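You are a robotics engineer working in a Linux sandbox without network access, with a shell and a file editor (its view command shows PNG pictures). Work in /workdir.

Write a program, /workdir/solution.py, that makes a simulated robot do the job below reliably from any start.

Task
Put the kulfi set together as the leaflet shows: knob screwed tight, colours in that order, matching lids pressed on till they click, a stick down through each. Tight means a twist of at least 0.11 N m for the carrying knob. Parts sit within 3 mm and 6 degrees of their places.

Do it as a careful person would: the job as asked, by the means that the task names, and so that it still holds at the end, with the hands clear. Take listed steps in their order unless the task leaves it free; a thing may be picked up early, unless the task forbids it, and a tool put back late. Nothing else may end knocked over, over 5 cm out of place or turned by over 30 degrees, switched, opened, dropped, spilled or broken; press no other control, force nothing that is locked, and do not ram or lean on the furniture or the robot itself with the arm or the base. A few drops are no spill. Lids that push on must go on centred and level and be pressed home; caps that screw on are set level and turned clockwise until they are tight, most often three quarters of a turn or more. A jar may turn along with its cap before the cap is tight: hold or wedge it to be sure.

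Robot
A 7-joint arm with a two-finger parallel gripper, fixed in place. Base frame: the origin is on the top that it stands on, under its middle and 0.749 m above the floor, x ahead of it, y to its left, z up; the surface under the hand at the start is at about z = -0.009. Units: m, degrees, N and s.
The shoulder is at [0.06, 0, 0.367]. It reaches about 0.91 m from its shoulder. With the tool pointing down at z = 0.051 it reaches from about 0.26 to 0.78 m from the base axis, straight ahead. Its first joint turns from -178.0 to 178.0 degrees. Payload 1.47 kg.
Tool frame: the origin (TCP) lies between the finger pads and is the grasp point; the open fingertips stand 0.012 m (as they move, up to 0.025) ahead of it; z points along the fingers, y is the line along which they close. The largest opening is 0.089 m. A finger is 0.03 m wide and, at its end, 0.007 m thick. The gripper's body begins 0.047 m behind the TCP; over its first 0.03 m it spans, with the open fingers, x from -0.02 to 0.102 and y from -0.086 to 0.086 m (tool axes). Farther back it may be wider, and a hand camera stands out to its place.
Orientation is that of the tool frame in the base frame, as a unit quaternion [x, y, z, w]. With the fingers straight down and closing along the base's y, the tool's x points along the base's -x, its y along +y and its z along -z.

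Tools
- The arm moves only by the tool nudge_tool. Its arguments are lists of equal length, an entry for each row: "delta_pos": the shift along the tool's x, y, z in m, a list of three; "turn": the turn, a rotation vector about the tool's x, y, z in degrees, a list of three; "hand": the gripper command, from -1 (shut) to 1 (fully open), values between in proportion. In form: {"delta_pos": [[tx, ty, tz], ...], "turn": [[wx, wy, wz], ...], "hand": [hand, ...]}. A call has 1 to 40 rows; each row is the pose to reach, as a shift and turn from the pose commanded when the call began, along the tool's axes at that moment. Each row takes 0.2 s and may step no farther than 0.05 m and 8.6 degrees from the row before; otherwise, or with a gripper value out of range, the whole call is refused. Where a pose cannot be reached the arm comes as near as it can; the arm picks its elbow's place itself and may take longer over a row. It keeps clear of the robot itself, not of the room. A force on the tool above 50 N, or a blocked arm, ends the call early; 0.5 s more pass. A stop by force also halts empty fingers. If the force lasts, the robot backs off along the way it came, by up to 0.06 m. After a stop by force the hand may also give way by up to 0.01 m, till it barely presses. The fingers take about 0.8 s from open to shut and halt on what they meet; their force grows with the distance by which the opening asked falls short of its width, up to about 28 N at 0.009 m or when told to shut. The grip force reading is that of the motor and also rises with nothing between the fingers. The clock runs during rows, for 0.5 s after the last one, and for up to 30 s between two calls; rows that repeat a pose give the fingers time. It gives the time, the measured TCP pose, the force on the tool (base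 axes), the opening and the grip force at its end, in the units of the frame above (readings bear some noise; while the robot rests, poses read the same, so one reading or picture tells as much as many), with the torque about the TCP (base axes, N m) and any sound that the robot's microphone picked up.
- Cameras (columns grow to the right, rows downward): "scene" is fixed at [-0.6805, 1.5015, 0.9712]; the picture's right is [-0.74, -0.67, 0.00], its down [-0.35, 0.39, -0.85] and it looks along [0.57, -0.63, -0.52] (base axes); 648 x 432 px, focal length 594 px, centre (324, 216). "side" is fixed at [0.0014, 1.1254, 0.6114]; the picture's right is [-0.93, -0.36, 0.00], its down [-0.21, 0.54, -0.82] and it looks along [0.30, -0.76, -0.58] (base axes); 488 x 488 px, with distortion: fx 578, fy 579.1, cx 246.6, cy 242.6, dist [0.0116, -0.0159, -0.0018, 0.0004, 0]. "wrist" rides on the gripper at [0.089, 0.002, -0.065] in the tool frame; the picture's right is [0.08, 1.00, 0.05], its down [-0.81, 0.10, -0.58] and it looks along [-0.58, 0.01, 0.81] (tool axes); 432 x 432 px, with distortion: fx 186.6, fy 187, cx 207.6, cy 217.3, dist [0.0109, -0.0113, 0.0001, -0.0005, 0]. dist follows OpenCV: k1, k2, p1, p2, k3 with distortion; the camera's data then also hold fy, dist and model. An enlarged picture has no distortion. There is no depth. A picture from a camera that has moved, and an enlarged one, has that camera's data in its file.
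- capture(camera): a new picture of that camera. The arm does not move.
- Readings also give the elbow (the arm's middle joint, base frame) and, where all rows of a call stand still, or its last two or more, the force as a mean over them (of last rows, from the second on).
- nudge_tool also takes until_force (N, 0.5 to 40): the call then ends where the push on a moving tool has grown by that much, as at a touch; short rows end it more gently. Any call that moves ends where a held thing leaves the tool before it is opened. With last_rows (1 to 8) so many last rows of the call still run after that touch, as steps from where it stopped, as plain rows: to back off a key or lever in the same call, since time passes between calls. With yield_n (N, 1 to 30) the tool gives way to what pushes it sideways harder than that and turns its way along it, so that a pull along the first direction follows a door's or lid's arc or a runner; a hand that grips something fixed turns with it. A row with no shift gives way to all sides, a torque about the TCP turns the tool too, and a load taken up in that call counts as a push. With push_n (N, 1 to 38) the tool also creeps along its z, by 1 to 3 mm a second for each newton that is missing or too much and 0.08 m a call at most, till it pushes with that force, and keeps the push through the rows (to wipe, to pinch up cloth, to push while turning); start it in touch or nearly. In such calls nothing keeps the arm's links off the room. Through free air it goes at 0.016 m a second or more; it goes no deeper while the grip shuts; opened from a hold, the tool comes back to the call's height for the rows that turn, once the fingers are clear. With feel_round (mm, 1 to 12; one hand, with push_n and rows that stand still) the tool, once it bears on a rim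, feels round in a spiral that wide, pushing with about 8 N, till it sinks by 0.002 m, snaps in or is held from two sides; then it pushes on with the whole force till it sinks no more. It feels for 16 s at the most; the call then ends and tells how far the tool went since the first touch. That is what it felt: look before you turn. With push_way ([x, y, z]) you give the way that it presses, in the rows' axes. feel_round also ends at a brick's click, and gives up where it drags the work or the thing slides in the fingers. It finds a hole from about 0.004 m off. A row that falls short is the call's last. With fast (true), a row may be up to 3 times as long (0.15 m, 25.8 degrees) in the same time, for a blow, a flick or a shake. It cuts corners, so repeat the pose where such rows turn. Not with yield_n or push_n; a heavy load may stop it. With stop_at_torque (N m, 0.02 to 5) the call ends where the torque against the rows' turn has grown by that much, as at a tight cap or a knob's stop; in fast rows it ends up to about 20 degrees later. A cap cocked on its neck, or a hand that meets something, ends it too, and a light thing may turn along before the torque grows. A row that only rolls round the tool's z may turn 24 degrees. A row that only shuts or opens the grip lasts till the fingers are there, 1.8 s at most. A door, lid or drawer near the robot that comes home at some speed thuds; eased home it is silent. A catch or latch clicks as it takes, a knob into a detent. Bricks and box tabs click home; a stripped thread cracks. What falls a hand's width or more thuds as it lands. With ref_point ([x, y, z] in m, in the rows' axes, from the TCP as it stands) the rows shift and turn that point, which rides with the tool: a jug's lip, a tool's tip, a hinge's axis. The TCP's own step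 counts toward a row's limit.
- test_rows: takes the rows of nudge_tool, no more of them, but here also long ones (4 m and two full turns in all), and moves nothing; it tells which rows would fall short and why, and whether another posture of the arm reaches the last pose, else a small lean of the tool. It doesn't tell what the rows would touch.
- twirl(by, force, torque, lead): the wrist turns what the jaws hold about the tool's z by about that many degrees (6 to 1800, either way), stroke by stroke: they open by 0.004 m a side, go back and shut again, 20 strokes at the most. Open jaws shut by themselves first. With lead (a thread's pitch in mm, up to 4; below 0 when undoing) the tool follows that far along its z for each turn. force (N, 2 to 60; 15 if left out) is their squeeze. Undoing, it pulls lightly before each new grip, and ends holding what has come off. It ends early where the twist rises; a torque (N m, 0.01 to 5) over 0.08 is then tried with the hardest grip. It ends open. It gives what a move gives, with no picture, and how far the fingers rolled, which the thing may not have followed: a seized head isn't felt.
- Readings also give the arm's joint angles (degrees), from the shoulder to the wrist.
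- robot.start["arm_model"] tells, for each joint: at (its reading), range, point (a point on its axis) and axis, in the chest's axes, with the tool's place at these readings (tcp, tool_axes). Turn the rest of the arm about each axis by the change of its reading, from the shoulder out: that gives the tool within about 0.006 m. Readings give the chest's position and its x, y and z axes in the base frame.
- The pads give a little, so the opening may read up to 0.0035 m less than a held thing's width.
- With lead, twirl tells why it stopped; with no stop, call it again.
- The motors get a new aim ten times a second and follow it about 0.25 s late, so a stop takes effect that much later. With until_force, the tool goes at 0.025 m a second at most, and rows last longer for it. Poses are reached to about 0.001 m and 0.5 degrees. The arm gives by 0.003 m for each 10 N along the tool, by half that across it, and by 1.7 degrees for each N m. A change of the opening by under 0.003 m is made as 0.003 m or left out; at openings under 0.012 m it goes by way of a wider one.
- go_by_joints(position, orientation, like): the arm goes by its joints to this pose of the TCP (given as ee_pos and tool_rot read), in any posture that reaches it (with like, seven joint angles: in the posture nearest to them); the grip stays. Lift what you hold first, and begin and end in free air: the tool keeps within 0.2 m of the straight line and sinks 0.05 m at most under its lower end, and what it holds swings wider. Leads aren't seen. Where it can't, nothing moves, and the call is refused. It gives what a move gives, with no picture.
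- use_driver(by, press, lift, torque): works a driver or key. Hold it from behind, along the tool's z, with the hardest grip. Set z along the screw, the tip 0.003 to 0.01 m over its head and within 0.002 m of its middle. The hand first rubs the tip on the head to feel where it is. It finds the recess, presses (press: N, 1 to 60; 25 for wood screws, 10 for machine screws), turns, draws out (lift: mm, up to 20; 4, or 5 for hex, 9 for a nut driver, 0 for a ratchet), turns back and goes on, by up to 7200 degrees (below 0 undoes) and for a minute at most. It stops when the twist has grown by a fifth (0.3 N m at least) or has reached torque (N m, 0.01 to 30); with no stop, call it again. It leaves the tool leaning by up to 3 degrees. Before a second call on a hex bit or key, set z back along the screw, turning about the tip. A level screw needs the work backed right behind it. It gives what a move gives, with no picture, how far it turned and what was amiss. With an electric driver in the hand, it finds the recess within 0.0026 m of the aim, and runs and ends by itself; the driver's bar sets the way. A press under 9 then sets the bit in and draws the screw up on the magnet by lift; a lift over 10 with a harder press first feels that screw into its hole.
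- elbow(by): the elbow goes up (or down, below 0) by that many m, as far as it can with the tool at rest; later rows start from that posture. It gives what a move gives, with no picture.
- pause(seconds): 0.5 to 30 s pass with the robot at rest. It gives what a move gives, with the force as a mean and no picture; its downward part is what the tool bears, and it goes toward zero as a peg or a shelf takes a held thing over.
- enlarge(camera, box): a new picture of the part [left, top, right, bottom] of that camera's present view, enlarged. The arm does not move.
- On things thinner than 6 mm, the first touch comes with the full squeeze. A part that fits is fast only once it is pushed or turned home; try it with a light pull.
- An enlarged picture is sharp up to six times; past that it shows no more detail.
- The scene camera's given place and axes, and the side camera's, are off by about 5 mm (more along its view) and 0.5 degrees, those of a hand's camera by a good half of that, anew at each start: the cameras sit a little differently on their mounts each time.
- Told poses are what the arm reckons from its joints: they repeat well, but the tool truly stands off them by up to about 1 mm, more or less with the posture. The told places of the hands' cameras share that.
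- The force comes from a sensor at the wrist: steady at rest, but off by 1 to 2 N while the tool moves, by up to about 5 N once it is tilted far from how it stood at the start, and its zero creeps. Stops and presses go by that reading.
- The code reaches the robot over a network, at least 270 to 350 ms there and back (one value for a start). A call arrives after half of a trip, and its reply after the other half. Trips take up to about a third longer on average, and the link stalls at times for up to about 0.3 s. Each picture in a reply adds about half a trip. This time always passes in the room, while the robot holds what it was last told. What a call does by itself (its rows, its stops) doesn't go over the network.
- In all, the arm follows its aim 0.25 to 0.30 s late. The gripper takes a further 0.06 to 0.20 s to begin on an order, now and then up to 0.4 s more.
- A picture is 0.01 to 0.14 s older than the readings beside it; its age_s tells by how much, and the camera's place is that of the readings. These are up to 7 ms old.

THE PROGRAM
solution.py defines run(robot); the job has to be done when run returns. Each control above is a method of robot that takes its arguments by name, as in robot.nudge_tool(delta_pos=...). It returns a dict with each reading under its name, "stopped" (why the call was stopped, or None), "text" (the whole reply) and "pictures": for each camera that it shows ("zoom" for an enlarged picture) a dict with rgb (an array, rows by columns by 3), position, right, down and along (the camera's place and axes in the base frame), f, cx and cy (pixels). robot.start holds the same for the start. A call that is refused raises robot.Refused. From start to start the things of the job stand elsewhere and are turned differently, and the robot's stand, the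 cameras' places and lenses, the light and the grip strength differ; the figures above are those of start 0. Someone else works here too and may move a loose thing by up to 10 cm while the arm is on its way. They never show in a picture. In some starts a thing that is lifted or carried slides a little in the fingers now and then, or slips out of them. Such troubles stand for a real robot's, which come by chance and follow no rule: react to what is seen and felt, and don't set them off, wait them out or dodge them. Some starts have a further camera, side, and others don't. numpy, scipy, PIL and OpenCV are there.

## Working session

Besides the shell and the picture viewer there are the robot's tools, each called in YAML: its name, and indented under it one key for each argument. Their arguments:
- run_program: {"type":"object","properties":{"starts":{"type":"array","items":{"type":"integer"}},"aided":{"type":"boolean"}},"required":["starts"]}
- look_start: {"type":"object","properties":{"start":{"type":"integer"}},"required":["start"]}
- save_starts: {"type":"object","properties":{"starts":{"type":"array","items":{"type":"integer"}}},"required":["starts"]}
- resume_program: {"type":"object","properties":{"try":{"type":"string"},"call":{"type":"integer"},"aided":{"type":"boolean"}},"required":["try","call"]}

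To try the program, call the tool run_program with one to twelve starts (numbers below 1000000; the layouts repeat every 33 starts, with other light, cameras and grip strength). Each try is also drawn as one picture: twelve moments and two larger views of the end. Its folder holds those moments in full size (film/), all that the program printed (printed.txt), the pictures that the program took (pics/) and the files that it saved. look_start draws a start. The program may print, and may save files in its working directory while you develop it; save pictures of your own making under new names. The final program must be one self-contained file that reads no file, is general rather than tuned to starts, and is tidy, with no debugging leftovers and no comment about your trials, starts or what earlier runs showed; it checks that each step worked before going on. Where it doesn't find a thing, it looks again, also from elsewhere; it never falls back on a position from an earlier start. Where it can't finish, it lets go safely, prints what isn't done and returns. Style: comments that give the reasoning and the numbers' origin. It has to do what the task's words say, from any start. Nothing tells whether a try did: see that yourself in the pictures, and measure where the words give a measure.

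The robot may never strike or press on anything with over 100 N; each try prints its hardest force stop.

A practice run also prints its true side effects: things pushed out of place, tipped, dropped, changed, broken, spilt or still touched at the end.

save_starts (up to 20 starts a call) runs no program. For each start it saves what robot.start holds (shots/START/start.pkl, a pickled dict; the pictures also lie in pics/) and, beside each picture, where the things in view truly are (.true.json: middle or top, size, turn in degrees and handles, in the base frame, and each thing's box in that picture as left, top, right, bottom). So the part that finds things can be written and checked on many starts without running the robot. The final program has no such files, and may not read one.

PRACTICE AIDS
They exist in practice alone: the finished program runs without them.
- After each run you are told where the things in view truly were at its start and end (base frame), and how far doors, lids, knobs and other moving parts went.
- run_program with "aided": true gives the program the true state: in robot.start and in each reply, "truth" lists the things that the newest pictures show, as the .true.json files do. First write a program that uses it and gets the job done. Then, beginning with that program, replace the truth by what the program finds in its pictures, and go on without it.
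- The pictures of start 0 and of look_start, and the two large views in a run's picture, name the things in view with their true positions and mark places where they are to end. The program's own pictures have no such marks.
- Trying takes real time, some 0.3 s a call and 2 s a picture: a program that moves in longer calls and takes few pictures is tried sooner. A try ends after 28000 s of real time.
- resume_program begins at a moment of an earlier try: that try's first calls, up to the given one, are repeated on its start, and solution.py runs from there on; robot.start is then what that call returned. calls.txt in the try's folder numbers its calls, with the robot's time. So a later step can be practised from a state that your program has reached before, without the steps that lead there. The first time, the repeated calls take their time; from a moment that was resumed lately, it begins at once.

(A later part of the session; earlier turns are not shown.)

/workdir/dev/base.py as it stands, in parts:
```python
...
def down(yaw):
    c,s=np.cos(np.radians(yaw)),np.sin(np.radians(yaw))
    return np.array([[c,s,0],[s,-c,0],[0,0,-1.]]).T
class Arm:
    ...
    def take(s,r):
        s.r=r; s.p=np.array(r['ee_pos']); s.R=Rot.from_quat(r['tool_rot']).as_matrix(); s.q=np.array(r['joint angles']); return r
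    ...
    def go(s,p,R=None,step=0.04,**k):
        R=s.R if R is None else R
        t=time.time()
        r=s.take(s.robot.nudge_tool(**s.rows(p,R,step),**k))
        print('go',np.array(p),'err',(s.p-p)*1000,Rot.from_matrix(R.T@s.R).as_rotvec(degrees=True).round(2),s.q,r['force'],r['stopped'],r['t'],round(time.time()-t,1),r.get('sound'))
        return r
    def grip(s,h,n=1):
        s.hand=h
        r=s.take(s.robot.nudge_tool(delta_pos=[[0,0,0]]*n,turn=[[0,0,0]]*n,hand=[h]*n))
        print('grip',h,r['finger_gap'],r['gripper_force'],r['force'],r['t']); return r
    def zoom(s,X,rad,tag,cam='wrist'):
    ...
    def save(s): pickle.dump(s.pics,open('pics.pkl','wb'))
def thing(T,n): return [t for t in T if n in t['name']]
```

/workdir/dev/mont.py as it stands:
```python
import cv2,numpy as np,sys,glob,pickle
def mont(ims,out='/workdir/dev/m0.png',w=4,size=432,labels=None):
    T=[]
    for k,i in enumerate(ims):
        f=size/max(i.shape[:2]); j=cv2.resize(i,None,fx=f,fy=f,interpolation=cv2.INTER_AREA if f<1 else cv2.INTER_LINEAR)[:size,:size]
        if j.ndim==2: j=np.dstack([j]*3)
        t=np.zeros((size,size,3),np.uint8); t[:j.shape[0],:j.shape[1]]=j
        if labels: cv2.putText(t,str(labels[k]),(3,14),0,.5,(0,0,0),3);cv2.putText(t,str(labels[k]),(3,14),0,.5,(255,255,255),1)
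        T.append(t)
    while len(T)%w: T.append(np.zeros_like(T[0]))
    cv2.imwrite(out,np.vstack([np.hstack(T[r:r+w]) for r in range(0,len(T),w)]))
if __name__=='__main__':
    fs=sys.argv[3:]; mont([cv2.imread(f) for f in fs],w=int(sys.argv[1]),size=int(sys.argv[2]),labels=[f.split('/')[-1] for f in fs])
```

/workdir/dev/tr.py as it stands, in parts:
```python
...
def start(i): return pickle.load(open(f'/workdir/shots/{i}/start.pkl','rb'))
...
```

```bash
cd /workdir/runs; ls; cat $(ls -d */ | tail -1)printed.txt | grep -v -e chest -e elbow -e "joint" 
```

```text
003_start7
004_start2
005_start1
006_start1
  pause      5.7 [ 0.1 -0.1  0.4] [ 0.08  0.08 -0.  ] [0.3, 0.0, -0.1] [0.28, 0.02, -0.13] [0.0, 0.04, 0.0] 0.0888 0.1 None 0.2504
  pause      7.1 [ 0.1 -0.1  0.4] [ 0.08  0.08 -0.  ] [0.1, 0.0, -0.2] [0.28, 0.02, -0.16] [0.0, 0.01, 0.0] 0.0888 0.0 None 0.2504
  pause      8.5 [ 0.1 -0.1  0.4] [ 0.08  0.08 -0.  ] [0.3, 0.1, -0.1] [0.29, 0.02, -0.16] [-0.01, 0.03, -0.01] 0.0888 0.0 None 0.2504
  pause      9.9 [ 0.1 -0.1  0.4] [ 0.08  0.08 -0.  ] [0.2, 0.1, 0.0] [0.3, 0.06, -0.16] [-0.01, 0.03, 0.0] 0.0888 0.0 None 0.2504
shut         11.8 [ 0.1 -0.1  0.3] [ 0.08  0.08 -0.  ] [0.3, 0.0, -0.2] [0.29, 0.06, -0.18] [0.01, 0.03, 0.0] 0.0 17.7 None 0.2503
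  pause      13.2 [ 0.1 -0.1  0.3] [ 0.08  0.08 -0.  ] [0.3, 0.0, -0.3] [0.3, 0.05, -0.19] [0.0, 0.03, -0.01] 0.0 17.5 None 0.2503
  pause      14.6 [ 0.1 -0.1  0.3] [ 0.08  0.08 -0.  ] [0.5, 0.0, -0.3] [0.29, 0.04, -0.17] [0.01, 0.06, 0.0] 0.0 17.4 None 0.2503
down         16.0 [ 0.3  0.9 -0.3] [ 0.16 -0.   -0.  ] [0.2, 0.1, 0.3] None [-0.01, 0.04, 0.0] 0.0 17.6 None 0.1497
  pause      17.4 [ 0.2  0.4 -0.3] [ 0.08  0.08 -0.  ] [0.0, 0.2, -0.1] [0.11, 0.19, 0.01] [-0.03, 0.0, -0.01] 0.0 17.3 None 0.1497
  pause      18.8 [ 0.1  0.4 -0.4] [ 0.08  0.08 -0.  ] [0.1, 0.2, 0.1] [0.12, 0.19, 0.02] [-0.04, 0.01, -0.01] 0.0 17.6 None 0.1496
  pause      20.1 [ 0.2  0.4 -0.4] [ 0.08  0.08 -0.  ] [0.0, 0.2, 0.0] [0.12, 0.19, 0.03] [-0.03, 0.0, -0.01] 0.0 17.6 None 0.1496
up still     22.2 [-0.4 -0.1 -0.1] [ 0.16 -0.   -0.  ] [0.1, 0.2, 0.1] [0.15, -0.04, 0.25] [-0.04, 0.02, 0.0] 0.0 17.7 None 0.2499
  pause      23.7 [-0.4 -0.1 -0.2] [ 0.08  0.08 -0.  ] [0.3, 0.1, 0.1] [0.16, 0.03, 0.05] [-0.02, 0.04, 0.0] 0.0 17.6 None 0.2498
  pause      25.0 [-0.4 -0.1 -0.2] [ 0.08  0.08 -0.  ] [0.3, -0.1, 0.3] [0.18, 0.01, 0.06] [0.01, 0.04, 0.0] 0.0 17.0 None 0.2498
down slow    27.9 [ 0.1  0.3 -0.1] [ 0.16 -0.   -0.  ] [0.3, 0.0, -0.1] None [0.0, 0.05, -0.01] 0.0 17.4 None 0.1499
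  pause      29.3 [0.  0.2 0.1] [ 0.08  0.08 -0.  ] [0.1, 0.0, 0.0] [0.1, 0.08, 0.09] [0.0, 0.02, -0.01] 0.0 17.1 None 0.1501
  pause      30.8 [0.  0.2 0. ] [ 0.08  0.08 -0.  ] [0.1, 0.3, 0.2] [0.11, 0.08, 0.1] [-0.04, 0.02, 0.0] 0.0 17.6 None 0.15
turn         32.7 [0.3 0.  0.2] [-0.26  0.01  0.31] [0.2, 0.2, -0.2] None [-0.02, 0.03, 0.0] 0.0 17.5 None 0.1502
  pause      34.0 [0.1 0.5 0.2] [-0.15  0.06  0.1 ] [0.2, 0.3, -0.1] [0.19, 0.15, -0.05] [-0.04, 0.03, 0.0] 0.0 17.3 None 0.1502
  pause      35.4 [0.1 0.5 0.2] [-0.15  0.06  0.1 ] [0.1, 0.2, 0.0] [0.17, 0.15, -0.05] [-0.03, 0.01, -0.01] 0.0 17.8 None 0.1502
turn         36.7 [0.3 0.2 0.1] [-0.32  0.   -0.16] [-0.1, 0.0, 0.2] None [0.02, -0.01, 0.01] 0.0 18.2 None 0.1501
  pause      38.0 [ 0.   0.1 -0.1] [-0.24  0.08  0.  ] [0.3, 0.3, -0.1] [0.21, 0.16, 0.11] [-0.04, 0.04, 0.0] 0.0 17.8 None 0.1499
  pause      39.4 [ 0.   0.  -0.1] [-0.24  0.08  0.  ] [0.4, 0.2, 0.0] [0.22, 0.16, 0.11] [-0.04, 0.07, 0.0] 0.0 17.2 None 0.1499
small        40.5 [ 0.  -0.3 -0.1] [-0.24  0.08  0.  ] [0.3, 0.0, 0.0] None [0.0, 0.04, 0.0] 0.0 17.6 None 0.1499
  pause      42.0 [ 0.  -0.3 -0.1] [-0.24  0.08  0.  ] [0.4, 0.3, 0.1] [0.23, 0.16, 0.12] [-0.04, 0.05, 0.0] 0.0 17.5 None 0.1499
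small        43.1 [-0.2  0.7  0. ] [-0.24  0.08  0.  ] [-0.1, 0.6, 0.4] None [-0.07, -0.01, 0.0] 0.0 17.3 None 0.15
  pause      44.5 [ 0.  -0.5 -0.2] [-0.08  0.08  0.  ] [0.1, 0.2, 0.0] [0.19, 0.21, 0.07] [-0.04, 0.02, 0.01] 0.0 18.4 None 0.1498
small        45.6 [ 0.  -0.8 -0.2] [-0.08  0.08  0.  ] [0.2, 0.2, -0.1] None [-0.04, 0.03, 0.0] 0.0 17.4 None 0.1498
  pause      46.9 [ 0.  -0.8 -0.2] [-0.08  0.08  0.  ] [0.1, 0.3, 0.0] [0.16, 0.22, 0.07] [-0.04, 0.01, 0.01] 0.0 17.4 None 0.1498
small        48.0 [ 0.   0.4 -0.1] [-0.08  0.08  0.  ] [0.2, -0.1, 0.1] None [0.02, 0.03, 0.0] 0.0 17.0 None 0.1499
  pause      49.4 [ 0.1 -0.1  0. ] [-0.24  0.08  0.  ] [0.1, 0.0, 0.2] [0.09, 0.0, 0.12] [-0.01, 0.01, 0.01] 0.0 17.4 None 0.15
small        50.5 [ 0.1 -0.4 -0.1] [-0.24  0.08  0.  ] [0.1, 0.0, 0.2] None [0.0, 0.03, 0.0] 0.0 17.7 None 0.1499
  pause      51.8 [ 0.1 -0.4  0. ] [-0.08  0.08  0.  ] [0.0, -0.1, 0.1] [0.09, -0.02, 0.11] [0.02, 0.01, 0.01] 0.0 17.6 None 0.15
small        52.9 [ 0.1 -0.1  0. ] [-0.24  0.08  0.  ] [0.1, 0.1, 0.1] None [-0.02, 0.02, 0.01] 0.0 17.2 None 0.15
  pause      54.3 [ 0.1 -0.1 -0.1] [-0.08  0.08  0.  ] [0.0, 0.0, 0.2] [0.08, -0.04, 0.1] [0.0, -0.01, 0.01] 0.0 17.4 None 0.1499
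small        55.5 [ 0.1  0.2 -0.1] [-0.24  0.08  0.  ] [0.1, 0.0, 0.1] None [-0.02, 0.02, 0.01] 0.0 17.8 None 0.1499
  pause      56.8 [0.1 0.2 0. ] [-0.08  0.08  0.  ] [0.1, -0.1, 0.2] [0.1, -0.04, 0.11] [0.01, 0.0, 0.01] 0.0 17.4 None 0.15
small        58.0 [0.1 0.5 0. ] [-0.08  0.08  0.  ] [0.2, -0.1, 0.0] None [0.02, 0.03, 0.01] 0.0 17.9 None 0.15
  pause      59.3 [ 0.1  0.5 -0.1] [-0.08  0.08  0.  ] [0.3, 0.1, 0.1] [0.12, -0.02, 0.1] [-0.03, 0.03, 0.01] 0.0 17.9 None 0.1499
small        60.5 [ 0.1  0.8 -0.1] [-0.24  0.08  0.  ] [0.3, 0.0, 0.1] None [0.0, 0.04, 0.01] 0.0 17.6 None 0.1499
  pause      61.9 [0.1 0.8 0. ] [-0.08  0.08  0.  ] [0.1, -0.1, 0.1] [0.12, -0.03, 0.13] [0.01, 0.01, 0.0] 0.0 17.4 None 0.15
small        63.0 [ 0.  -0.5 -0.2] [-0.08  0.08  0.  ] [0.1, 0.1, 0.0] None [-0.01, 0.02, 0.01] 0.0 17.3 None 0.1498
  pause      64.3 [ 0.  -0.3 -0.1] [-0.08  0.08  0.  ] [0.0, 0.2, -0.1] [0.12, 0.14, 0.02] [-0.02, 0.0, 0.0] 0.0 17.7 None 0.1499
smally       65.4 [-0.3 -0.3 -0.1] [-0.24  0.08  0.  ] [0.0, 0.3, 0.0] None [-0.04, 0.0, 0.0] 0.0 17.9 None 0.1499
  pause      66.8 [-0.3 -0.3 -0.1] [-0.08  0.08  0.  ] [0.0, 0.2, 0.1] [0.12, 0.16, 0.02] [-0.04, 0.0, 0.0] 0.0 17.4 None 0.1499
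smally       68.0 [0.4 0.3 0. ] [-0.24  0.08  0.  ] [0.1, 0.1, 0.2] None [-0.02, 0.02, 0.0] 0.0 17.1 None 0.15
  pause      69.4 [ 0.3  0.2 -0.1] [-0.24  0.08  0.  ] [0.1, 0.2, -0.1] [0.08, 0.21, 0.04] [-0.03, 0.01, 0.0] 0.0 17.3 None 0.1499
smally       70.5 [ 0.   0.2 -0.1] [-0.24  0.08  0.  ] [0.2, 0.2, 0.1] None [-0.04, 0.02, 0.0] 0.0 17.1 None 0.1499
  pause      71.8 [ 0.   0.2 -0.1] [-0.08  0.08  0.  ] [0.0, 0.1, 0.1] [0.09, 0.22, 0.05] [-0.01, 0.0, 0.0] 0.0 18.4 None 0.1499
smally       72.9 [-0.3  0.2 -0.1] [-0.08  0.08  0.  ] [0.1, 0.2, 0.0] None [-0.03, 0.02, 0.0] 0.0 17.5 None 0.1499
  pause      74.2 [-0.3  0.2 -0.1] [-0.24  0.08  0.  ] [0.2, 0.2, 0.0] [0.11, 0.21, 0.04] [-0.03, 0.03, 0.01] 0.0 16.9 None 0.1499
none         75.3 [-0.3  0.2 -0.1] [-0.24  0.08  0.  ] [0.2, 0.2, 0.1] [0.13, 0.2, 0.02] [-0.04, 0.03, 0.0] 0.0 17.4 None 0.1499
none         76.4 [-0.3  0.2 -0.1] [-0.24  0.08  0.  ] [0.2, 0.3, 0.1] [0.11, 0.21, 0.03] [-0.05, 0.03, 0.01] 0.0 17.7 None 0.1499
none         77.6 [-0.3  0.2 -0.1] [-0.08  0.08  0.  ] [0.2, 0.4, 0.0] [0.13, 0.22, 0.04] [-0.07, 0.02, 0.0] 0.0 17.9 None 0.1499
none         78.7 [-0.3  0.2 -0.1] [-0.08  0.08  0.  ] [0.1, 0.2, 0.1] [0.14, 0.21, 0.03] [-0.04, 0.01, 0.0] 0.0 17.6 None 0.1499
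[0.1244 0.636  0.2147] [ 0.031  -0.4655 -0.8845] [0.9994 0.0299 0.0192]
[0.1244 0.636  0.2147] [ 0.0309 -0.4655 -0.8845] [0.9994 0.0299 0.0192]
[0.1244 0.636  0.2147] [ 0.0309 -0.4655 -0.8845] [0.9994 0.0299 0.0192]
down         81.8 [-1.   0.9  0.5] [-0.08 -0.08 -0.16] [0.7, -0.1, 0.3] None [0.03, 0.11, 0.0] 0.0 17.3 None 0.0405
  pause      83.2 [ 0.  -0.2 -0.3] [-0.08  0.08  0.  ] [0.4, 0.0, 0.1] [0.22, 0.08, 0.16] [-0.01, 0.06, 0.0] 0.0 17.5 None 0.0397
  pause      84.6 [ 0.  -0.2 -0.3] [-0.08  0.08  0.  ] [0.2, 0.1, 0.3] [0.22, 0.06, 0.15] [-0.03, 0.03, 0.0] 0.0 17.2 None 0.0397
touch        86.8 [-0.1  0.4 15.5] [-0.08  0.08  0.  ] [0.3, 0.2, 0.7] None [0.0, 0.04, 0.01] 0.0 17.3 stopped in row 4: the force on the tool changed by as much as was asked; the commanded pose now lies on the row's line, as far along as the tool got 0.0155
t: 86.8
ee_pos: [0.1211, 0.6004, 0.0155]
tool_rot: [0.707, 0.707, 0.001, 0.0]
force: [0.3, 0.2, 0.7]
moment: [0.0, 0.04, 0.01]
finger_gap: 0.0
gripper_force: 17.3
stopped in row 4: the force on the tool changed by as much as was asked; the commanded pose now lies on the row's line, as far along as the tool got
  pause      88.2 [-0.1  0.2 15.5] [-0.08  0.08  0.  ] [0.1, 0.0, 0.4] [0.17, 0.07, 0.33] [-0.01, 0.01, 0.0] 0.0 17.2 None 0.0155
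  pause      89.6 [-0.1  0.2 15.5] [-0.08  0.08  0.  ] [0.3, 0.0, 0.1] [0.14, -0.06, 0.26] [-0.01, 0.04, 0.01] 0.0 18.0 None 0.0155
none         90.7 [-0.1  0.2 15.5] [-0.08  0.08  0.  ] [0.1, 0.0, 0.3] [0.2, -0.01, 0.22] [-0.02, 0.02, 0.01] 0.0 17.5 None 0.0155
  pause      92.0 [-0.1  0.2 15.5] [-0.08  0.08  0.  ] [0.3, -0.1, 0.2] [0.2, -0.03, 0.23] [0.0, 0.03, 0.01] 0.0 17.7 None 0.0155
up           93.3 [-0.2 -0.5 15. ] [-0.08  0.08  0.  ] [0.3, 0.2, 0.1] None [-0.03, 0.04, 0.0] 0.0 17.1 None 0.025
  pause      94.6 [-0.1 -0.4 15.1] [-0.08  0.08  0.  ] [0.2, 0.1, 0.1] [0.15, 0.04, 0.17] [-0.01, 0.02, 0.0] 0.0 16.8 None 0.0251
touch        98.0 [-0.2  0.2 25.6] [-0.08  0.08  0.  ] [0.3, -0.1, 0.4] None [0.0, 0.03, 0.0] 0.0 17.9 stopped in row 12: the force on the tool changed by as much as was asked; the commanded pose now lies on the row's line, as far along as the tool got 0.0156
t: 98.0
ee_pos: [0.121, 0.6002, 0.0156]
tool_rot: [0.707, 0.707, 0.001, 0.0]
force: [0.3, -0.1, 0.4]
moment: [0.0, 0.03, 0.0]
finger_gap: 0.0
gripper_force: 17.9
stopped in row 12: the force on the tool changed by as much as was asked; the commanded pose now lies on the row's line, as far along as the tool got
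  pause      99.4 [-0.2  0.2 25.6] [-0.08  0.08  0.  ] [0.3, -0.2, 0.3] [0.24, -0.09, 0.38] [-0.01, 0.03, 0.0] 0.0 17.4 None 0.0156
  pause      100.9 [-0.2  0.3 25.6] [-0.08  0.08  0.  ] [0.2, -0.2, 0.4] [0.21, -0.11, 0.31] [-0.01, 0.02, 0.0] 0.0 17.7 None 0.0156
up           102.0 [-0.4 -0.4 25. ] [-0.08  0.08  0.  ] [0.1, 0.2, 0.0] None [-0.04, 0.02, 0.0] 0.0 17.9 None 0.02
  pause      103.4 [-0.4 -0.3 25.1] [-0.08  0.08  0.  ] [0.1, 0.2, 0.0] [0.09, 0.21, 0.1] [-0.04, 0.01, 0.0] 0.0 17.2 None 0.0201
push         106.2 [-0.1  0.3 20.5] [-0.08 -0.08  0.  ] [-0.7, -6.4, 11.2] [-0.41, -4.74, 8.9] [-0.09, 0.03, 0.01] 0.0 17.4 None 0.0155
t: 106.2
ee_pos: [0.1211, 0.6003, 0.0155]
tool_rot: [0.707, 0.707, 0.0, 0.001]
force: [-0.7, -6.4, 11.2]
mean force: [-0.41, -4.74, 8.9]
moment: [-0.09, 0.03, 0.01]
finger_gap: 0.0
gripper_force: 17.4
  pause      107.7 [-0.1  0.3 20.5] [-0.08 -0.08  0.  ] [-0.6, -6.2, 10.8] [-0.56, -6.25, 10.96] [-0.12, 0.03, 0.02] 0.0 17.6 None 0.0155
  pause      109.0 [-0.1  0.3 20.5] [-0.08 -0.08  0.  ] [-0.5, -6.2, 11.0] [-0.56, -6.25, 10.95] [-0.13, 0.06, 0.0] 0.0 17.7 None 0.0155
push         111.9 [-0.1  1.  20.4] [-0.08 -0.08 -0.16] [-2.1, -18.3, 33.6] [-1.96, -17.91, 32.41] [-0.38, 0.08, 0.01] 0.0 17.7 None 0.0154
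t: 111.9
ee_pos: [0.1211, 0.601, 0.0154]
tool_rot: [0.706, 0.708, 0.0, 0.001]
force: [-2.1, -18.3, 33.6]
mean force: [-1.96, -17.91, 32.41]
moment: [-0.38, 0.08, 0.01]
finger_gap: 0.0
gripper_force: 17.7
  pause      113.3 [-0.1  1.  20.4] [-0.08 -0.08 -0.16] [-2.0, -18.3, 33.4] [-2.03, -18.26, 33.6] [-0.37, 0.09, 0.03] 0.0 17.5 None 0.0154
  pause      114.8 [-0.1  1.  20.4] [-0.08 -0.08 -0.16] [-2.1, -18.3, 33.5] [-2.04, -18.25, 33.57] [-0.38, 0.07, 0.02] 0.0 17.5 None 0.0154
none         115.8 [-0.1  1.  20.4] [-0.08 -0.08 -0.16] [-1.9, -18.0, 33.5] [-2.03, -18.23, 33.58] [-0.41, 0.1, 0.02] 0.0 17.7 None 0.0154
  pause      117.2 [-0.1  1.  20.4] [-0.08 -0.08 -0.16] [-2.0, -18.1, 33.6] [-2.02, -18.18, 33.56] [-0.38, 0.09, 0.01] 0.0 17.2 None 0.0154
up           118.3 [-0.1  1.  15.5] [-0.08  0.08 -0.16] [-1.7, -13.1, 25.4] None [-0.31, 0.04, 0.02] 0.0 17.0 None 0.0155
  pause      119.7 [-0.1  1.  15.5] [-0.08  0.08 -0.16] [-1.7, -13.0, 25.4] [-1.56, -13.13, 25.44] [-0.33, 0.06, 0.01] 0.0 17.8 None 0.0155
up           120.8 [-0.1  1.  10.5] [-0.08  0.08 -0.16] [-0.9, -6.8, 15.2] None [-0.2, 0.06, 0.03] 0.0 17.0 None 0.0155
  pause      122.2 [-0.1  1.  10.5] [-0.08  0.08 -0.16] [-1.1, -6.6, 15.5] [-0.91, -6.69, 15.29] [-0.2, 0.03, 0.02] 0.0 17.2 None 0.0155
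up           123.4 [-0.4 -0.4  2.3] [-0.08  0.08  0.  ] [0.6, -0.5, 0.3] None [0.07, 0.08, -0.01] 0.0 17.3 None 0.0273
  pause      124.8 [-0.3 -0.   2.8] [-0.08  0.08  0.  ] [0.2, -0.3, 0.0] [0.12, -0.25, 0.04] [0.03, 0.03, 0.0] 0.0 17.8 None 0.0278
grip         126.1 [-0.3 -0.   2.8] [-0.08  0.08  0.  ] [0.2, -0.4, 0.0] [0.15, -0.26, 0.04] [0.05, 0.03, -0.01] 0.004 0.0 None 0.0278
touch        128.6 [ 0.1 -0.  30.9] [-0.08  0.08  0.  ] [0.1, -0.7, 0.8] None [0.0, 0.02, 0.01] 0.004 0.0 stopped in row 8: the force on the tool changed by as much as was asked; the commanded pose now lies on the row's line, as far along as the tool got 0.0159
  pause      130.1 [ 0.1  0.2 30.9] [-0.08  0.08  0.  ] [0.2, -0.2, 0.0] [0.18, -0.27, 0.32] [0.0, 0.01, 0.01] 0.004 0.1 None 0.0159
up           131.1 [ 0.  -0.2 30.4] [-0.08  0.08  0.  ] [0.4, 0.1, -0.1] None [-0.01, 0.05, 0.0] 0.004 0.2 None 0.0234
grip         132.7 [ 0.1 -0.1 31.3] [-0.08  0.08  0.  ] [0.2, 0.0, -0.3] [0.23, -0.12, -0.07] [0.01, 0.03, 0.01] 0.0149 0.0 None 0.0243
touch        134.7 [-0.1 -0.1 63.4] [-0.08  0.08  0.  ] [0.1, 0.0, 0.4] None [-0.03, 0.02, 0.0] 0.0149 0.0 stopped in row 5: the force on the tool changed by as much as was asked; the commanded pose now lies on the row's line, as far along as the tool got 0.0164
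  pause      136.1 [-0.1 -0.1 63.4] [-0.08  0.08  0.  ] [0.2, 0.0, 0.2] [0.24, -0.03, 0.24] [-0.03, 0.03, 0.0] 0.0149 0.0 None 0.0164
up           137.2 [ 0.1 -0.8 63. ] [-0.08  0.08  0.  ] [0.1, 0.1, 0.1] None [-0.01, 0.01, 0.0] 0.0149 0.0 None 0.024
grip         138.5 [ 0.1 -0.5 63.3] [-0.08  0.08  0.  ] [0.1, 0.0, 0.0] [0.03, 0.04, -0.03] [0.0, 0.01, 0.0] 0.03 0.0 None 0.0243
touch        140.7 [ 0.1 -0.3 95.1] [-0.08  0.08  0.  ] [0.1, -0.1, 0.4] None [-0.05, 0.02, 0.01] 0.03 0.0 stopped in row 6: the force on the tool changed by as much as was asked; the commanded pose now lies on the row's line, as far along as the tool got 0.0161
  pause      142.1 [ 0.1 -0.2 95.2] [-0.08  0.08  0.  ] [-0.1, 0.3, 0.2] [0.17, -0.03, 0.19] [-0.07, -0.01, 0.01] 0.03 0.1 None 0.0162
up           143.3 [-0.1  0.4 95.3] [-0.08  0.08  0.  ] [0.3, 0.0, -0.1] None [0.0, 0.04, 0.0] 0.03 0.1 None 0.0243
grip         144.8 [ 0.2  0.2 95. ] [-0.08  0.08  0.  ] [0.2, -0.1, -0.1] [0.32, -0.07, -0.17] [0.01, 0.02, 0.0] 0.0449 0.1 None 0.024
touch        147.0 [  0.2  -0.4 125.8] [-0.08  0.08  0.  ] [0.4, -0.1, 0.4] None [0.02, 0.04, 0.01] 0.0449 0.0 stopped in row 6: the force on the tool changed by as much as was asked; the commanded pose now lies on the row's line, as far along as the tool got 0.0148
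  pause      148.4 [  0.2  -0.4 125.8] [-0.08  0.08  0.  ] [0.3, -0.1, 0.4] [0.3, -0.02, 0.38] [0.0, 0.02, 0.0] 0.0449 0.0 None 0.0148
up           149.5 [ -0.1  -0.  125.3] [-0.08  0.08  0.  ] [0.2, -0.1, 0.2] None [0.01, 0.02, -0.01] 0.0449 0.0 None 0.0223
grip         151.0 [ -0.2  -0.3 125.6] [-0.08  0.08  0.  ] [0.2, 0.0, 0.0] [0.1, -0.09, -0.05] [0.0, 0.02, 0.01] 0.0601 0.1 None 0.0226
touch        153.4 [  0.5   0.1 155.3] [-0.08  0.08  0.  ] [0.2, -0.3, 0.5] None [-0.02, 0.05, 0.01] 0.0601 0.1 stopped in row 7: the force on the tool changed by as much as was asked; the commanded pose now lies on the row's line, as far along as the tool got 0.0123
  pause      154.8 [  0.5   0.1 155.3] [-0.08  0.08  0.  ] [0.2, -0.1, 0.5] [0.17, -0.24, 0.46] [-0.03, 0.06, 0.01] 0.0601 0.1 None 0.0123
up           155.9 [  0.4  -0.3 155.4] [-0.08  0.08  0.  ] [0.1, 0.0, -0.1] None [0.0, 0.02, 0.0] 0.0601 0.0 None 0.0204
grip         157.2 [  0.5  -0.2 155.3] [-0.08  0.08  0.  ] [0.2, 0.1, -0.1] [0.17, 0.03, -0.09] [-0.01, 0.02, 0.0] 0.0749 0.2 None 0.0203
touch        159.7 [  0.   -0.  183.5] [-0.08  0.08  0.  ] [0.4, 0.2, 0.3] None [-0.02, 0.06, 0.0] 0.0749 0.4 stopped in row 8: the force on the tool changed by as much as was asked; the commanded pose now lies on the row's line, as far along as the tool got 0.0085
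  pause      161.1 [  0.   -0.  183.5] [-0.08  0.08  0.  ] [0.4, 0.0, 0.1] [0.32, 0.16, 0.15] [0.0, 0.07, 0.0] 0.0749 0.5 None 0.0085
up           162.2 [ -0.1  -0.8 182.9] [-0.08  0.08  0.  ] [0.1, 0.1, -0.2] None [-0.03, 0.01, 0.01] 0.0749 0.1 None 0.0159
grip         163.7 [ -0.4  -0.4 183.3] [-0.08  0.08  0.  ] [0.5, 0.1, 0.1] [0.23, 0.08, 0.03] [-0.02, 0.06, 0.02] 0.0888 0.0 None 0.0163
touch        166.2 [ -0.1   0.6 210.5] [-0.08  0.08  0.  ] [0.1, 0.3, 0.3] None [-0.02, 0.04, 0.0] 0.0888 0.2 stopped in row 8: the force on the tool changed by as much as was asked; the commanded pose now lies on the row's line, as far along as the tool got 0.0035
  pause      167.6 [  0.    0.5 210.6] [-0.08  0.08  0.  ] [0.2, 0.2, -0.1] [0.2, 0.2, 0.17] [-0.04, 0.03, 0.0] 0.0888 0.3 None 0.0036
up           168.7 [ -0.3  -0.9 209.9] [-0.08  0.08  0.  ] [0.2, 0.1, 0.0] None [-0.02, 0.02, 0.0] 0.0888 0.0 None 0.0109
up           170.3 [  0.4   0.1 210.6] [-0.08  0.24  0.  ] [0.1, 0.0, 0.1] None [-0.01, 0.01, 0.0] 0.0888 0.0 None 0.1116
```

```bash
cd /workdir/dev; cat > fit0.py <<'E'
import pickle,numpy as np,cv2
from mont import mont
from scipy.spatial.transform import Rotation as Rot
from scipy.optimize import least_squares
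from scipy.ndimage import map_coordinates
np.set_printoptions(precision=2,suppress=True,linewidth=200)
P=pickle.load(open('../runs/005_start1/pics.pkl','rb'))
def proj(p,X,he=np.zeros(6)):
    C=np.array([p['right'],p['down'],p['along']]).T
    pos=p['position']+C@he[:3]/1000; C=C@Rot.from_rotvec(he[3:],degrees=True).as_matrix()
    c=(X-pos)@C
    return np.stack([p['cx']-.5+p['f']*c[...,0]/c[...,2],p['cy']-.5+p['f']*c[...,1]/c[...,2]],-1)
def rect(p,c,z,half=.1,n=500,he=np.zeros(6)):
    g=np.linspace(-half,half,n); X=np.stack([c[0]+g[None,:]+0*g[:,None],c[1]-g[:,None]+0*g[None,:],np.full((n,n),z)],-1)
    uv=proj(p,X,he).astype(np.float32)
    return cv2.remap(p['rgb'],uv[...,0],uv[...,1],cv2.INTER_LINEAR)
if __name__=='__main__':
    V=[p for p in P if p['tag']=='stand']
    zs=[.004,.012,.05,.06,.07,.11]
    mont([np.mean([rect(p,[.294,.12],z-.009) for p in V],0).astype(np.uint8)[...,::-1] for z in zs],w=3,size=500,labels=zs)
E
python3 fit0.py
```

```text
(no output)
```

View /workdir/dev/m0.png

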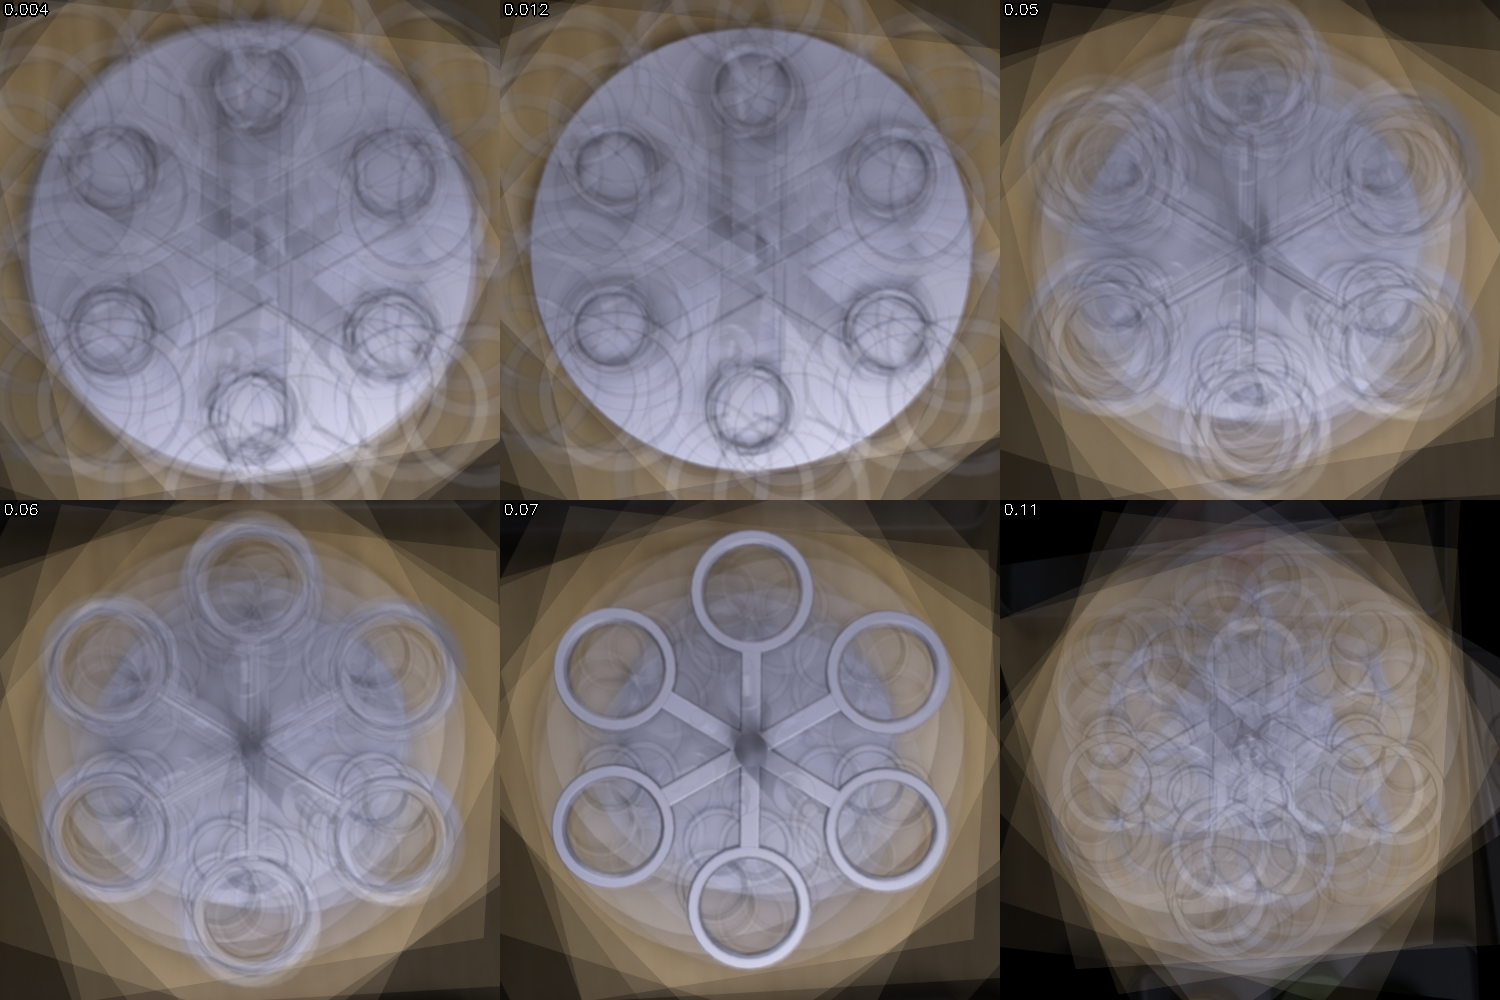

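```bash
cd /workdir; cat dev/base.py > solution.py; cat >> solution.py <<'E'
def run(robot):
    a=Arm(robot); T=robot.start['truth']
    S=np.array(thing(T,'stand')[0]['centre'])
    az=np.degrees(np.arctan2(S[1],S[0]-.06))
    r=a.take(robot.go_by_joints(position=[S[0]+.05,S[1],.3],orientation=Rot.from_matrix(down(az+90)).as_quat().tolist(),like=[az,-20,0,145,0,55,-90]))
    for y in [90,-90]:
        R=down(az+y)
        a.go([S[0],S[1],.25],R)
        for dx,dy,z in [(0.02,0,.2),(-.06,.05,.2),(-.06,-.05,.2),(-.14,0,.24),(0,0,.16)]:
            p=S+R@[dx,dy,0]; p[2]=z
            a.go(p,R); robot.pause(seconds=.5)
            a.zoom(S,0.105,'stand')
            a.zoom(S+[0,0,.055],0.02,'stud')
        a.go([S[0],S[1],.25],down(az))
    for name in ['knob','lid','kulfi mould']:
        K=np.array(thing(T,name)[-1]['centre']); z=K[2]*2+0.06
        for y in [-90,90]:
            a.go([K[0],K[1],.2],down(y))
            for dx in [0.02,-.1]:
                p=K+down(y)@[dx,0,0]; p[2]=z
                a.go(p,down(y)); robot.pause(seconds=.5)
                a.zoom(K,0.04 if name!='kulfi mould' else 0.06,name)
            a.go([K[0],K[1],.2],down(0))
    a.go([.3,.3,.3],down(0))
    for name in ['knob','lid','kulfi mould','stand']:
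        t=thing(T,name)[-1]
        for cam in ['scene','side']: a.zoom(t['centre'],max(t['size'])*.6,name,cam)
    K=np.mean([t['centre'] for t in thing(T,'stick')],0)
    for y,dx in [(0,0.0),(60,0.0),(120,0.02),(175,0.03),(175,-.09)]:
        p=K+down(y)@[dx,0,0]; p[2]=.22
        a.go(p,down(y)); robot.pause(seconds=.5); a.zoom(K+[0,0,.03],.09,'sticks')
    a.save()
    a.go([.25,.3,.25],down(90)); a.grip(-1)
    log=[]
    for xy,yaw in [((.29,-.01),90),((.1,.55),60),((.09,.27),150)]:
        a.go([*xy,.2],down(yaw)); a.go([*xy,.03],down(yaw))
        r=a.take(robot.nudge_tool(delta_pos=[[0,0,.002*i] for i in range(1,15)],turn=[[0,0,0]]*14,hand=[-1]*14,until_force=2))
        r=robot.pause(seconds=.5); log.append((None,None,r)); D=np.zeros(3); W=np.zeros(3)
        for d,w in [((0,0,3),(0,0,0)),((0,0,3),(0,0,0)),((0,0,3),(0,0,0)),((1.5,0,0),(0,0,0)),((-3,0,0),(0,0,0)),((1.5,1.5,0),(0,0,0)),((0,-3,0),(0,0,0)),((0,1.5,0),(.6,0,0)),((0,0,0),(-1.2,0,0)),((0,0,0),(.6,.6,0)),((0,0,0),(0,-1.2,0)),((0,0,0),(0,.6,0)),((0,0,-4),(0,0,0))]:
            d=np.array(d)/1000; D=D+d; W=W+w
            r=a.take(robot.nudge_tool(delta_pos=[d.tolist()]*4,turn=[list(w)]*4,hand=[-1]*4)); log.append((D,W,r))
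            print(D*1000,W,r['ee_pos'],r['tool_rot'],r['force'],r['moment'],r['stopped'])
        a.go([*xy,.2],down(yaw))
    pickle.dump((robot.start['arm_model'],log),open('log.pkl','wb'))
E
```

```text
(no output)
```

run_program:
  starts: [1]
  aided: true

```text
start 1: the program ran to its end; ended at 270 s after 173 calls; force stops 0; side effects: none; picture: runs/007_start1/film.png
truly, at the start (base frame, m): kulfi stand middle [0.294, 0.12, 0.053], turned -90.0 degrees; pink kulfi mould middle [0.284, 0.292, 0.044], turned -31.0 degrees; bamboo stick middle [0.388, 0.341, 0.074], turned -130.0 degrees; green kulfi mould middle [0.047, 0.363, 0.04], turned -54.0 degrees; bamboo stick middle [0.36, 0.333, 0.074], turned -78.0 degrees; yellow kulfi mould middle [0.254, 0.375, 0.044], turned 168.0 degrees; bamboo stick middle [0.379, 0.385, 0.074], turned -132.0 degrees; pink kulfi mould middle [-0.051, 0.384, 0.04], turned -102.0 degrees; bamboo stick middle [0.351, 0.377, 0.074], turned -78.0 degrees; green kulfi mould middle [0.245, 0.473, 0.044], turned -56.0 degrees; bamboo stick middle [0.375, 0.428, 0.074], turned -78.0 degrees; yellow kulfi mould middle [0.169, 0.318, 0.044], turned -153.0 degrees; bamboo stick middle [0.341, 0.421, 0.074], turned -78.0 degrees; carrying knob middle [0.289, -0.126, 0.013], turned 172.0 degrees; pink mould lid middle [0.403, -0.159, 0.006], turned 163.0 degrees; green mould lid middle [0.369, -0.08, 0.006], turned -145.0 degrees
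truly, at the end (base frame, m): kulfi stand middle [0.294, 0.12, 0.053], turned -90.0 degrees; pink kulfi mould middle [0.284, 0.292, 0.044], turned -31.0 degrees; bamboo stick middle [0.388, 0.341, 0.074], turned -130.0 degrees; green kulfi mould middle [0.047, 0.363, 0.04], turned -54.0 degrees; bamboo stick middle [0.36, 0.333, 0.074], turned -78.0 degrees; yellow kulfi mould middle [0.254, 0.375, 0.044], turned 168.0 degrees; bamboo stick middle [0.379, 0.385, 0.074], turned -132.0 degrees; pink kulfi mould middle [-0.051, 0.384, 0.04], turned -102.0 degrees; bamboo stick middle [0.351, 0.377, 0.074], turned -78.0 degrees; green kulfi mould middle [0.245, 0.473, 0.044], turned -56.0 degrees; bamboo stick middle [0.375, 0.428, 0.074], turned -78.0 degrees; yellow kulfi mould middle [0.169, 0.318, 0.044], turned -153.0 degrees; bamboo stick middle [0.341, 0.421, 0.074], turned -78.0 degrees; carrying knob middle [0.289, -0.126, 0.013], turned 172.0 degrees; pink mould lid middle [0.403, -0.159, 0.006], turned 163.0 degrees; green mould lid middle [0.369, -0.08, 0.006], turned -145.0 degrees
 0. 9.] [ 0.  -0.6  0. ] [0.1003, 0.5507, 0.0152] [0.866, 0.499, -0.002, 0.002] [-1.6, -8.0, 18.4] [0.01, -0.05, -0.01] None
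[0. 0. 9.] [0. 0. 0.] [0.1003, 0.5505, 0.0152] [0.866, 0.499, 0.0, -0.001] [-1.4, -7.7, 18.4] [-0.21, 0.04, 0.03] None
[0. 0. 5.] [0. 0. 0.] [0.1003, 0.5505, 0.0152] [0.866, 0.499, 0.0, -0.001] [-0.7, -2.9, 9.6] [-0.13, 0.04, 0.02] None
go [0.1  0.55 0.2 ] err [-0.5 -1.2 -4.9] [-0.06  0.1   0.1 ] [-65.2 -28.  147.6 107.3  19.1  50.1  13.2] [0.7, 0.8, -0.1] None 234.4 1.5 None
go [0.09 0.27 0.2 ] err [0.6 0.1 0.3] [-0.03 -0.11 -0.2 ] [-68.   31.6 147.9 165.1 -23.4  44.9 -49.2] [0.6, -0.3, -0.2] None 238.1 2.9 None
go [0.09 0.27 0.03] err [0.  0.2 0.9] [0.   0.   0.02] [ -75.4  -22.   174.8  157.5   73.3    2.1 -123.5] [0.2, 0.1, 0.1] None 240.3 1.9 None
[0. 0. 3.] [0. 0. 0.] [0.0901, 0.2694, 0.0151] [0.259, 0.966, 0.001, 0.0] [-0.5, -1.4, 11.7] [-0.02, 0.06, 0.05] None
[0. 0. 6.] [0. 0. 0.] [0.0901, 0.2693, 0.0151] [0.259, 0.966, 0.002, 0.0] [-1.4, -2.4, 23.5] [-0.1, 0.06, 0.01] None
[0. 0. 9.] [0. 0. 0.] [0.0901, 0.2693, 0.0151] [0.259, 0.966, 0.002, 0.0] [-2.3, -3.6, 35.2] [-0.18, 0.04, 0.02] None
[1.5 0.  9. ] [0. 0. 0.] [0.0901, 0.2693, 0.0151] [0.259, 0.966, 0.002, 0.0] [0.6, -5.3, 35.1] [-0.13, 0.13, 0.08] None
[-1.5  0.   9. ] [0. 0. 0.] [0.0901, 0.2693, 0.0151] [0.259, 0.966, 0.002, 0.0] [-4.9, -4.2, 36.3] [-0.21, 0.05, -0.04] None
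[0.  1.5 9. ] [0. 0. 0.] [0.0901, 0.2694, 0.0151] [0.26, 0.966, 0.0, 0.0] [-3.6, -6.9, 37.3] [-0.21, 0.11, 0.02] None
[ 0.  -1.5  9. ] [0. 0. 0.] [0.09, 0.2693, 0.0151] [0.26, 0.966, 0.003, 0.001] [-0.7, -2.5, 34.1] [-0.13, 0.04, 0.06] None
[0. 0. 9.] [0.6 0.  0. ] [0.0902, 0.2696, 0.0151] [0.26, 0.966, -0.003, -0.001] [-1.2, -4.1, 34.4] [-0.06, 0.08, 0.04] None
[0. 0. 9.] [-0.6  0.   0. ] [0.0899, 0.2691, 0.0151] [0.26, 0.966, 0.006, 0.002] [-0.3, -3.8, 35.8] [-0.19, 0.08, 0.07] None
[0. 0. 9.] [0.  0.6 0. ] [0.0901, 0.2693, 0.0151] [0.26, 0.966, 0.003, -0.001] [-0.5, -3.7, 37.1] [-0.34, -0.26, 0.03] None
[0. 0. 9.] [ 0.  -0.6  0. ] [0.09, 0.2693, 0.0151] [0.26, 0.966, 0.003, 0.001] [0.2, -4.5, 34.9] [-0.06, 0.22, 0.06] None
[0. 0. 9.] [0. 0. 0.] [0.0901, 0.2693, 0.0151] [0.26, 0.966, 0.002, 0.0] [-0.4, -4.1, 35.9] [-0.18, -0.03, 0.06] None
[0. 0. 5.] [0. 0. 0.] [0.0901, 0.2694, 0.0151] [0.26, 0.966, 0.001, -0.001] [-1.1, -2.0, 20.4] [-0.1, -0.01, 0.03] None
go [0.09 0.27 0.2 ] err [ 0.6  1.5 -4.1] [ 0.22 -0.06  0.13] [-53.5  36.3 131.9 163.9 -36.2  48.6 -39.5] [0.3, 0.5, -0.3] None 269.6 2.0 None
```

```bash
cd /workdir/runs; tail -54 007_start1/printed.txt | head -20; cd ../dev;  python3 -c "
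from mont import *
P=pickle.load(open('../runs/007_start1/pics.pkl','rb'))
mont([p['rgb'][...,::-1] for p in P],w=8,size=240)
mont([p['rgb'][...,::-1] for p in P[-5:]+[P[9]]],'m1.png',w=3,size=432)
"
```

```text
go [0.3657 0.3808 0.22  ] err [0.0333 0.2667 0.5   ] [0.18 0.37 0.1 ] [-20.7  57.1  87.9 117.1 -60.7  73.6  31.6] [0.1, 0.1, -0.1] None 151.1 1.5 None
go [0.3557 0.3982 0.22  ] err [ 0.1333  0.3462 -0.9   ] [ 0.06  0.1  -0.1 ] [-16.8  65.2  90.9 114.5 -66.7  80.7 -24.1] [0.4, -0.1, 0.1] None 155.7 1.5 None
go [0.3358 0.3834 0.22  ] err [-0.6808 -0.448   0.2   ] [ 0.1  -0.23  0.04] [-19.5  70.7  95.7 119.5 -70.5  85.4 -74.8] [0.1, 0.0, 0.0] None 160.0 1.5 None
go [0.4553 0.373  0.22  ] err [ 0.7758 -0.1893 -0.4   ] [0.12 0.22 0.16] [-18.   72.5  91.6 102.4 -72.4  87.9 -90.7] [0.1, 0.0, -0.1] None 164.0 1.2 None
go [0.25 0.3  0.25] err [-0.4 -0.7  0.1] [ 0.08 -0.08 -0.08] [-41.1  60.4 109.6 142.  -56.7  77.9  12.4] [-0.1, 0.2, 0.4] None 169.2 2.0 None
grip -1 0.0 17.0 [0.1, 0.1, 0.0] 171.1
go [ 0.29 -0.01  0.2 ] err [-1.2 -0.3  0.4] [ 0.    0.32 -0.16] [-115.3   95.5  111.9  166.1  -69.8  100.3  -38.5] [0.2, 0.1, -0.1] None 173.5 1.9 None
go [ 0.29 -0.01  0.03] err [-0.9  0.2 62.6] [ 0.32 -0.   -0.16] [-152.8    7.1  142.4  175.7  -23.2   11.3  -77.7] [0.2, 0.0, -0.2] stopped in row 4: the arm was blocked (arm near the robot's body); the commanded pose is now the measured one 176.7 2.3 None
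[0. 0. 3.] [0. 0. 0.] [0.2895, -0.0098, 0.0887] [0.706, 0.708, -0.002, -0.002] [0.2, 0.0, -0.1] [-0.01, 0.03, 0.0] stopped in row 2: the arm was blocked (arm near the robot's body); the commanded pose is now the measured one
[0. 0. 6.] [0. 0. 0.] [0.2895, -0.0098, 0.0886] [0.706, 0.708, -0.002, -0.002] [0.1, 0.0, -0.1] [-0.01, 0.01, 0.0] stopped in row 2: the arm was blocked (arm near the robot's body); the commanded pose is now the measured one
[0. 0. 9.] [0. 0. 0.] [0.2895, -0.0098, 0.0886] [0.706, 0.708, -0.002, -0.002] [0.4, 0.0, 0.0] [-0.01, 0.05, 0.0] stopped in row 2: the arm was blocked (arm near the robot's body); the commanded pose is now the measured one
[1.5 0.  9. ] [0. 0. 0.] [0.2893, -0.0082, 0.0887] [0.706, 0.708, -0.002, -0.002] [0.2, 0.1, 0.0] [-0.02, 0.03, 0.01] None
[-1.5  0.   9. ] [0. 0. 0.] [0.2894, -0.0083, 0.0887] [0.706, 0.708, -0.002, -0.002] [0.1, 0.0, 0.0] [0.0, 0.01, 0.01] stopped in row 2: the arm was blocked (arm near the robot's body); the commanded pose is now the measured one
[0.  1.5 9. ] [0. 0. 0.] [0.2908, -0.007, 0.0884] [0.706, 0.708, -0.002, -0.002] [0.2, 0.0, -0.1] [-0.01, 0.01, 0.0] None
[ 0.  -1.5  9. ] [0. 0. 0.] [0.2882, -0.0069, 0.0884] [0.706, 0.708, -0.002, -0.002] [0.2, 0.3, -0.1] [-0.04, 0.02, 0.01] None
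[0. 0. 9.] [0.6 0.  0. ] [0.2896, -0.007, 0.0884] [0.706, 0.708, -0.007, -0.006] [0.2, 0.2, -0.2] [-0.04, 0.01, 0.01] None
[0. 0. 9.] [-0.6  0.   0. ] [0.2901, -0.0071, 0.0885] [0.706, 0.708, -0.005, -0.004] [0.1, 0.3, 0.0] [-0.05, 0.0, 0.0] stopped in row 2: the arm was blocked (arm near the robot's body); the commanded pose is now the measured one
[0. 0. 9.] [0.  0.6 0. ] [0.2898, -0.0071, 0.0883] [0.706, 0.708, -0.006, -0.01] [0.3, 0.1, 0.0] [-0.01, 0.03, 0.01] None
[0. 0. 9.] [ 0.  -0.6  0. ] [0.2897, -0.0069, 0.0882] [0.706, 0.708, -0.011, -0.004] [0.2, 0.1, 0.2] [-0.01, 0.02, 0.0] None
[0. 0. 9.] [0. 0. 0.] [0.2896, -0.007, 0.0882] [0.706, 0.708, -0.007, -0.009] [0.3, 0.1, 0.1] [-0.01, 0.03, -0.01] None
```

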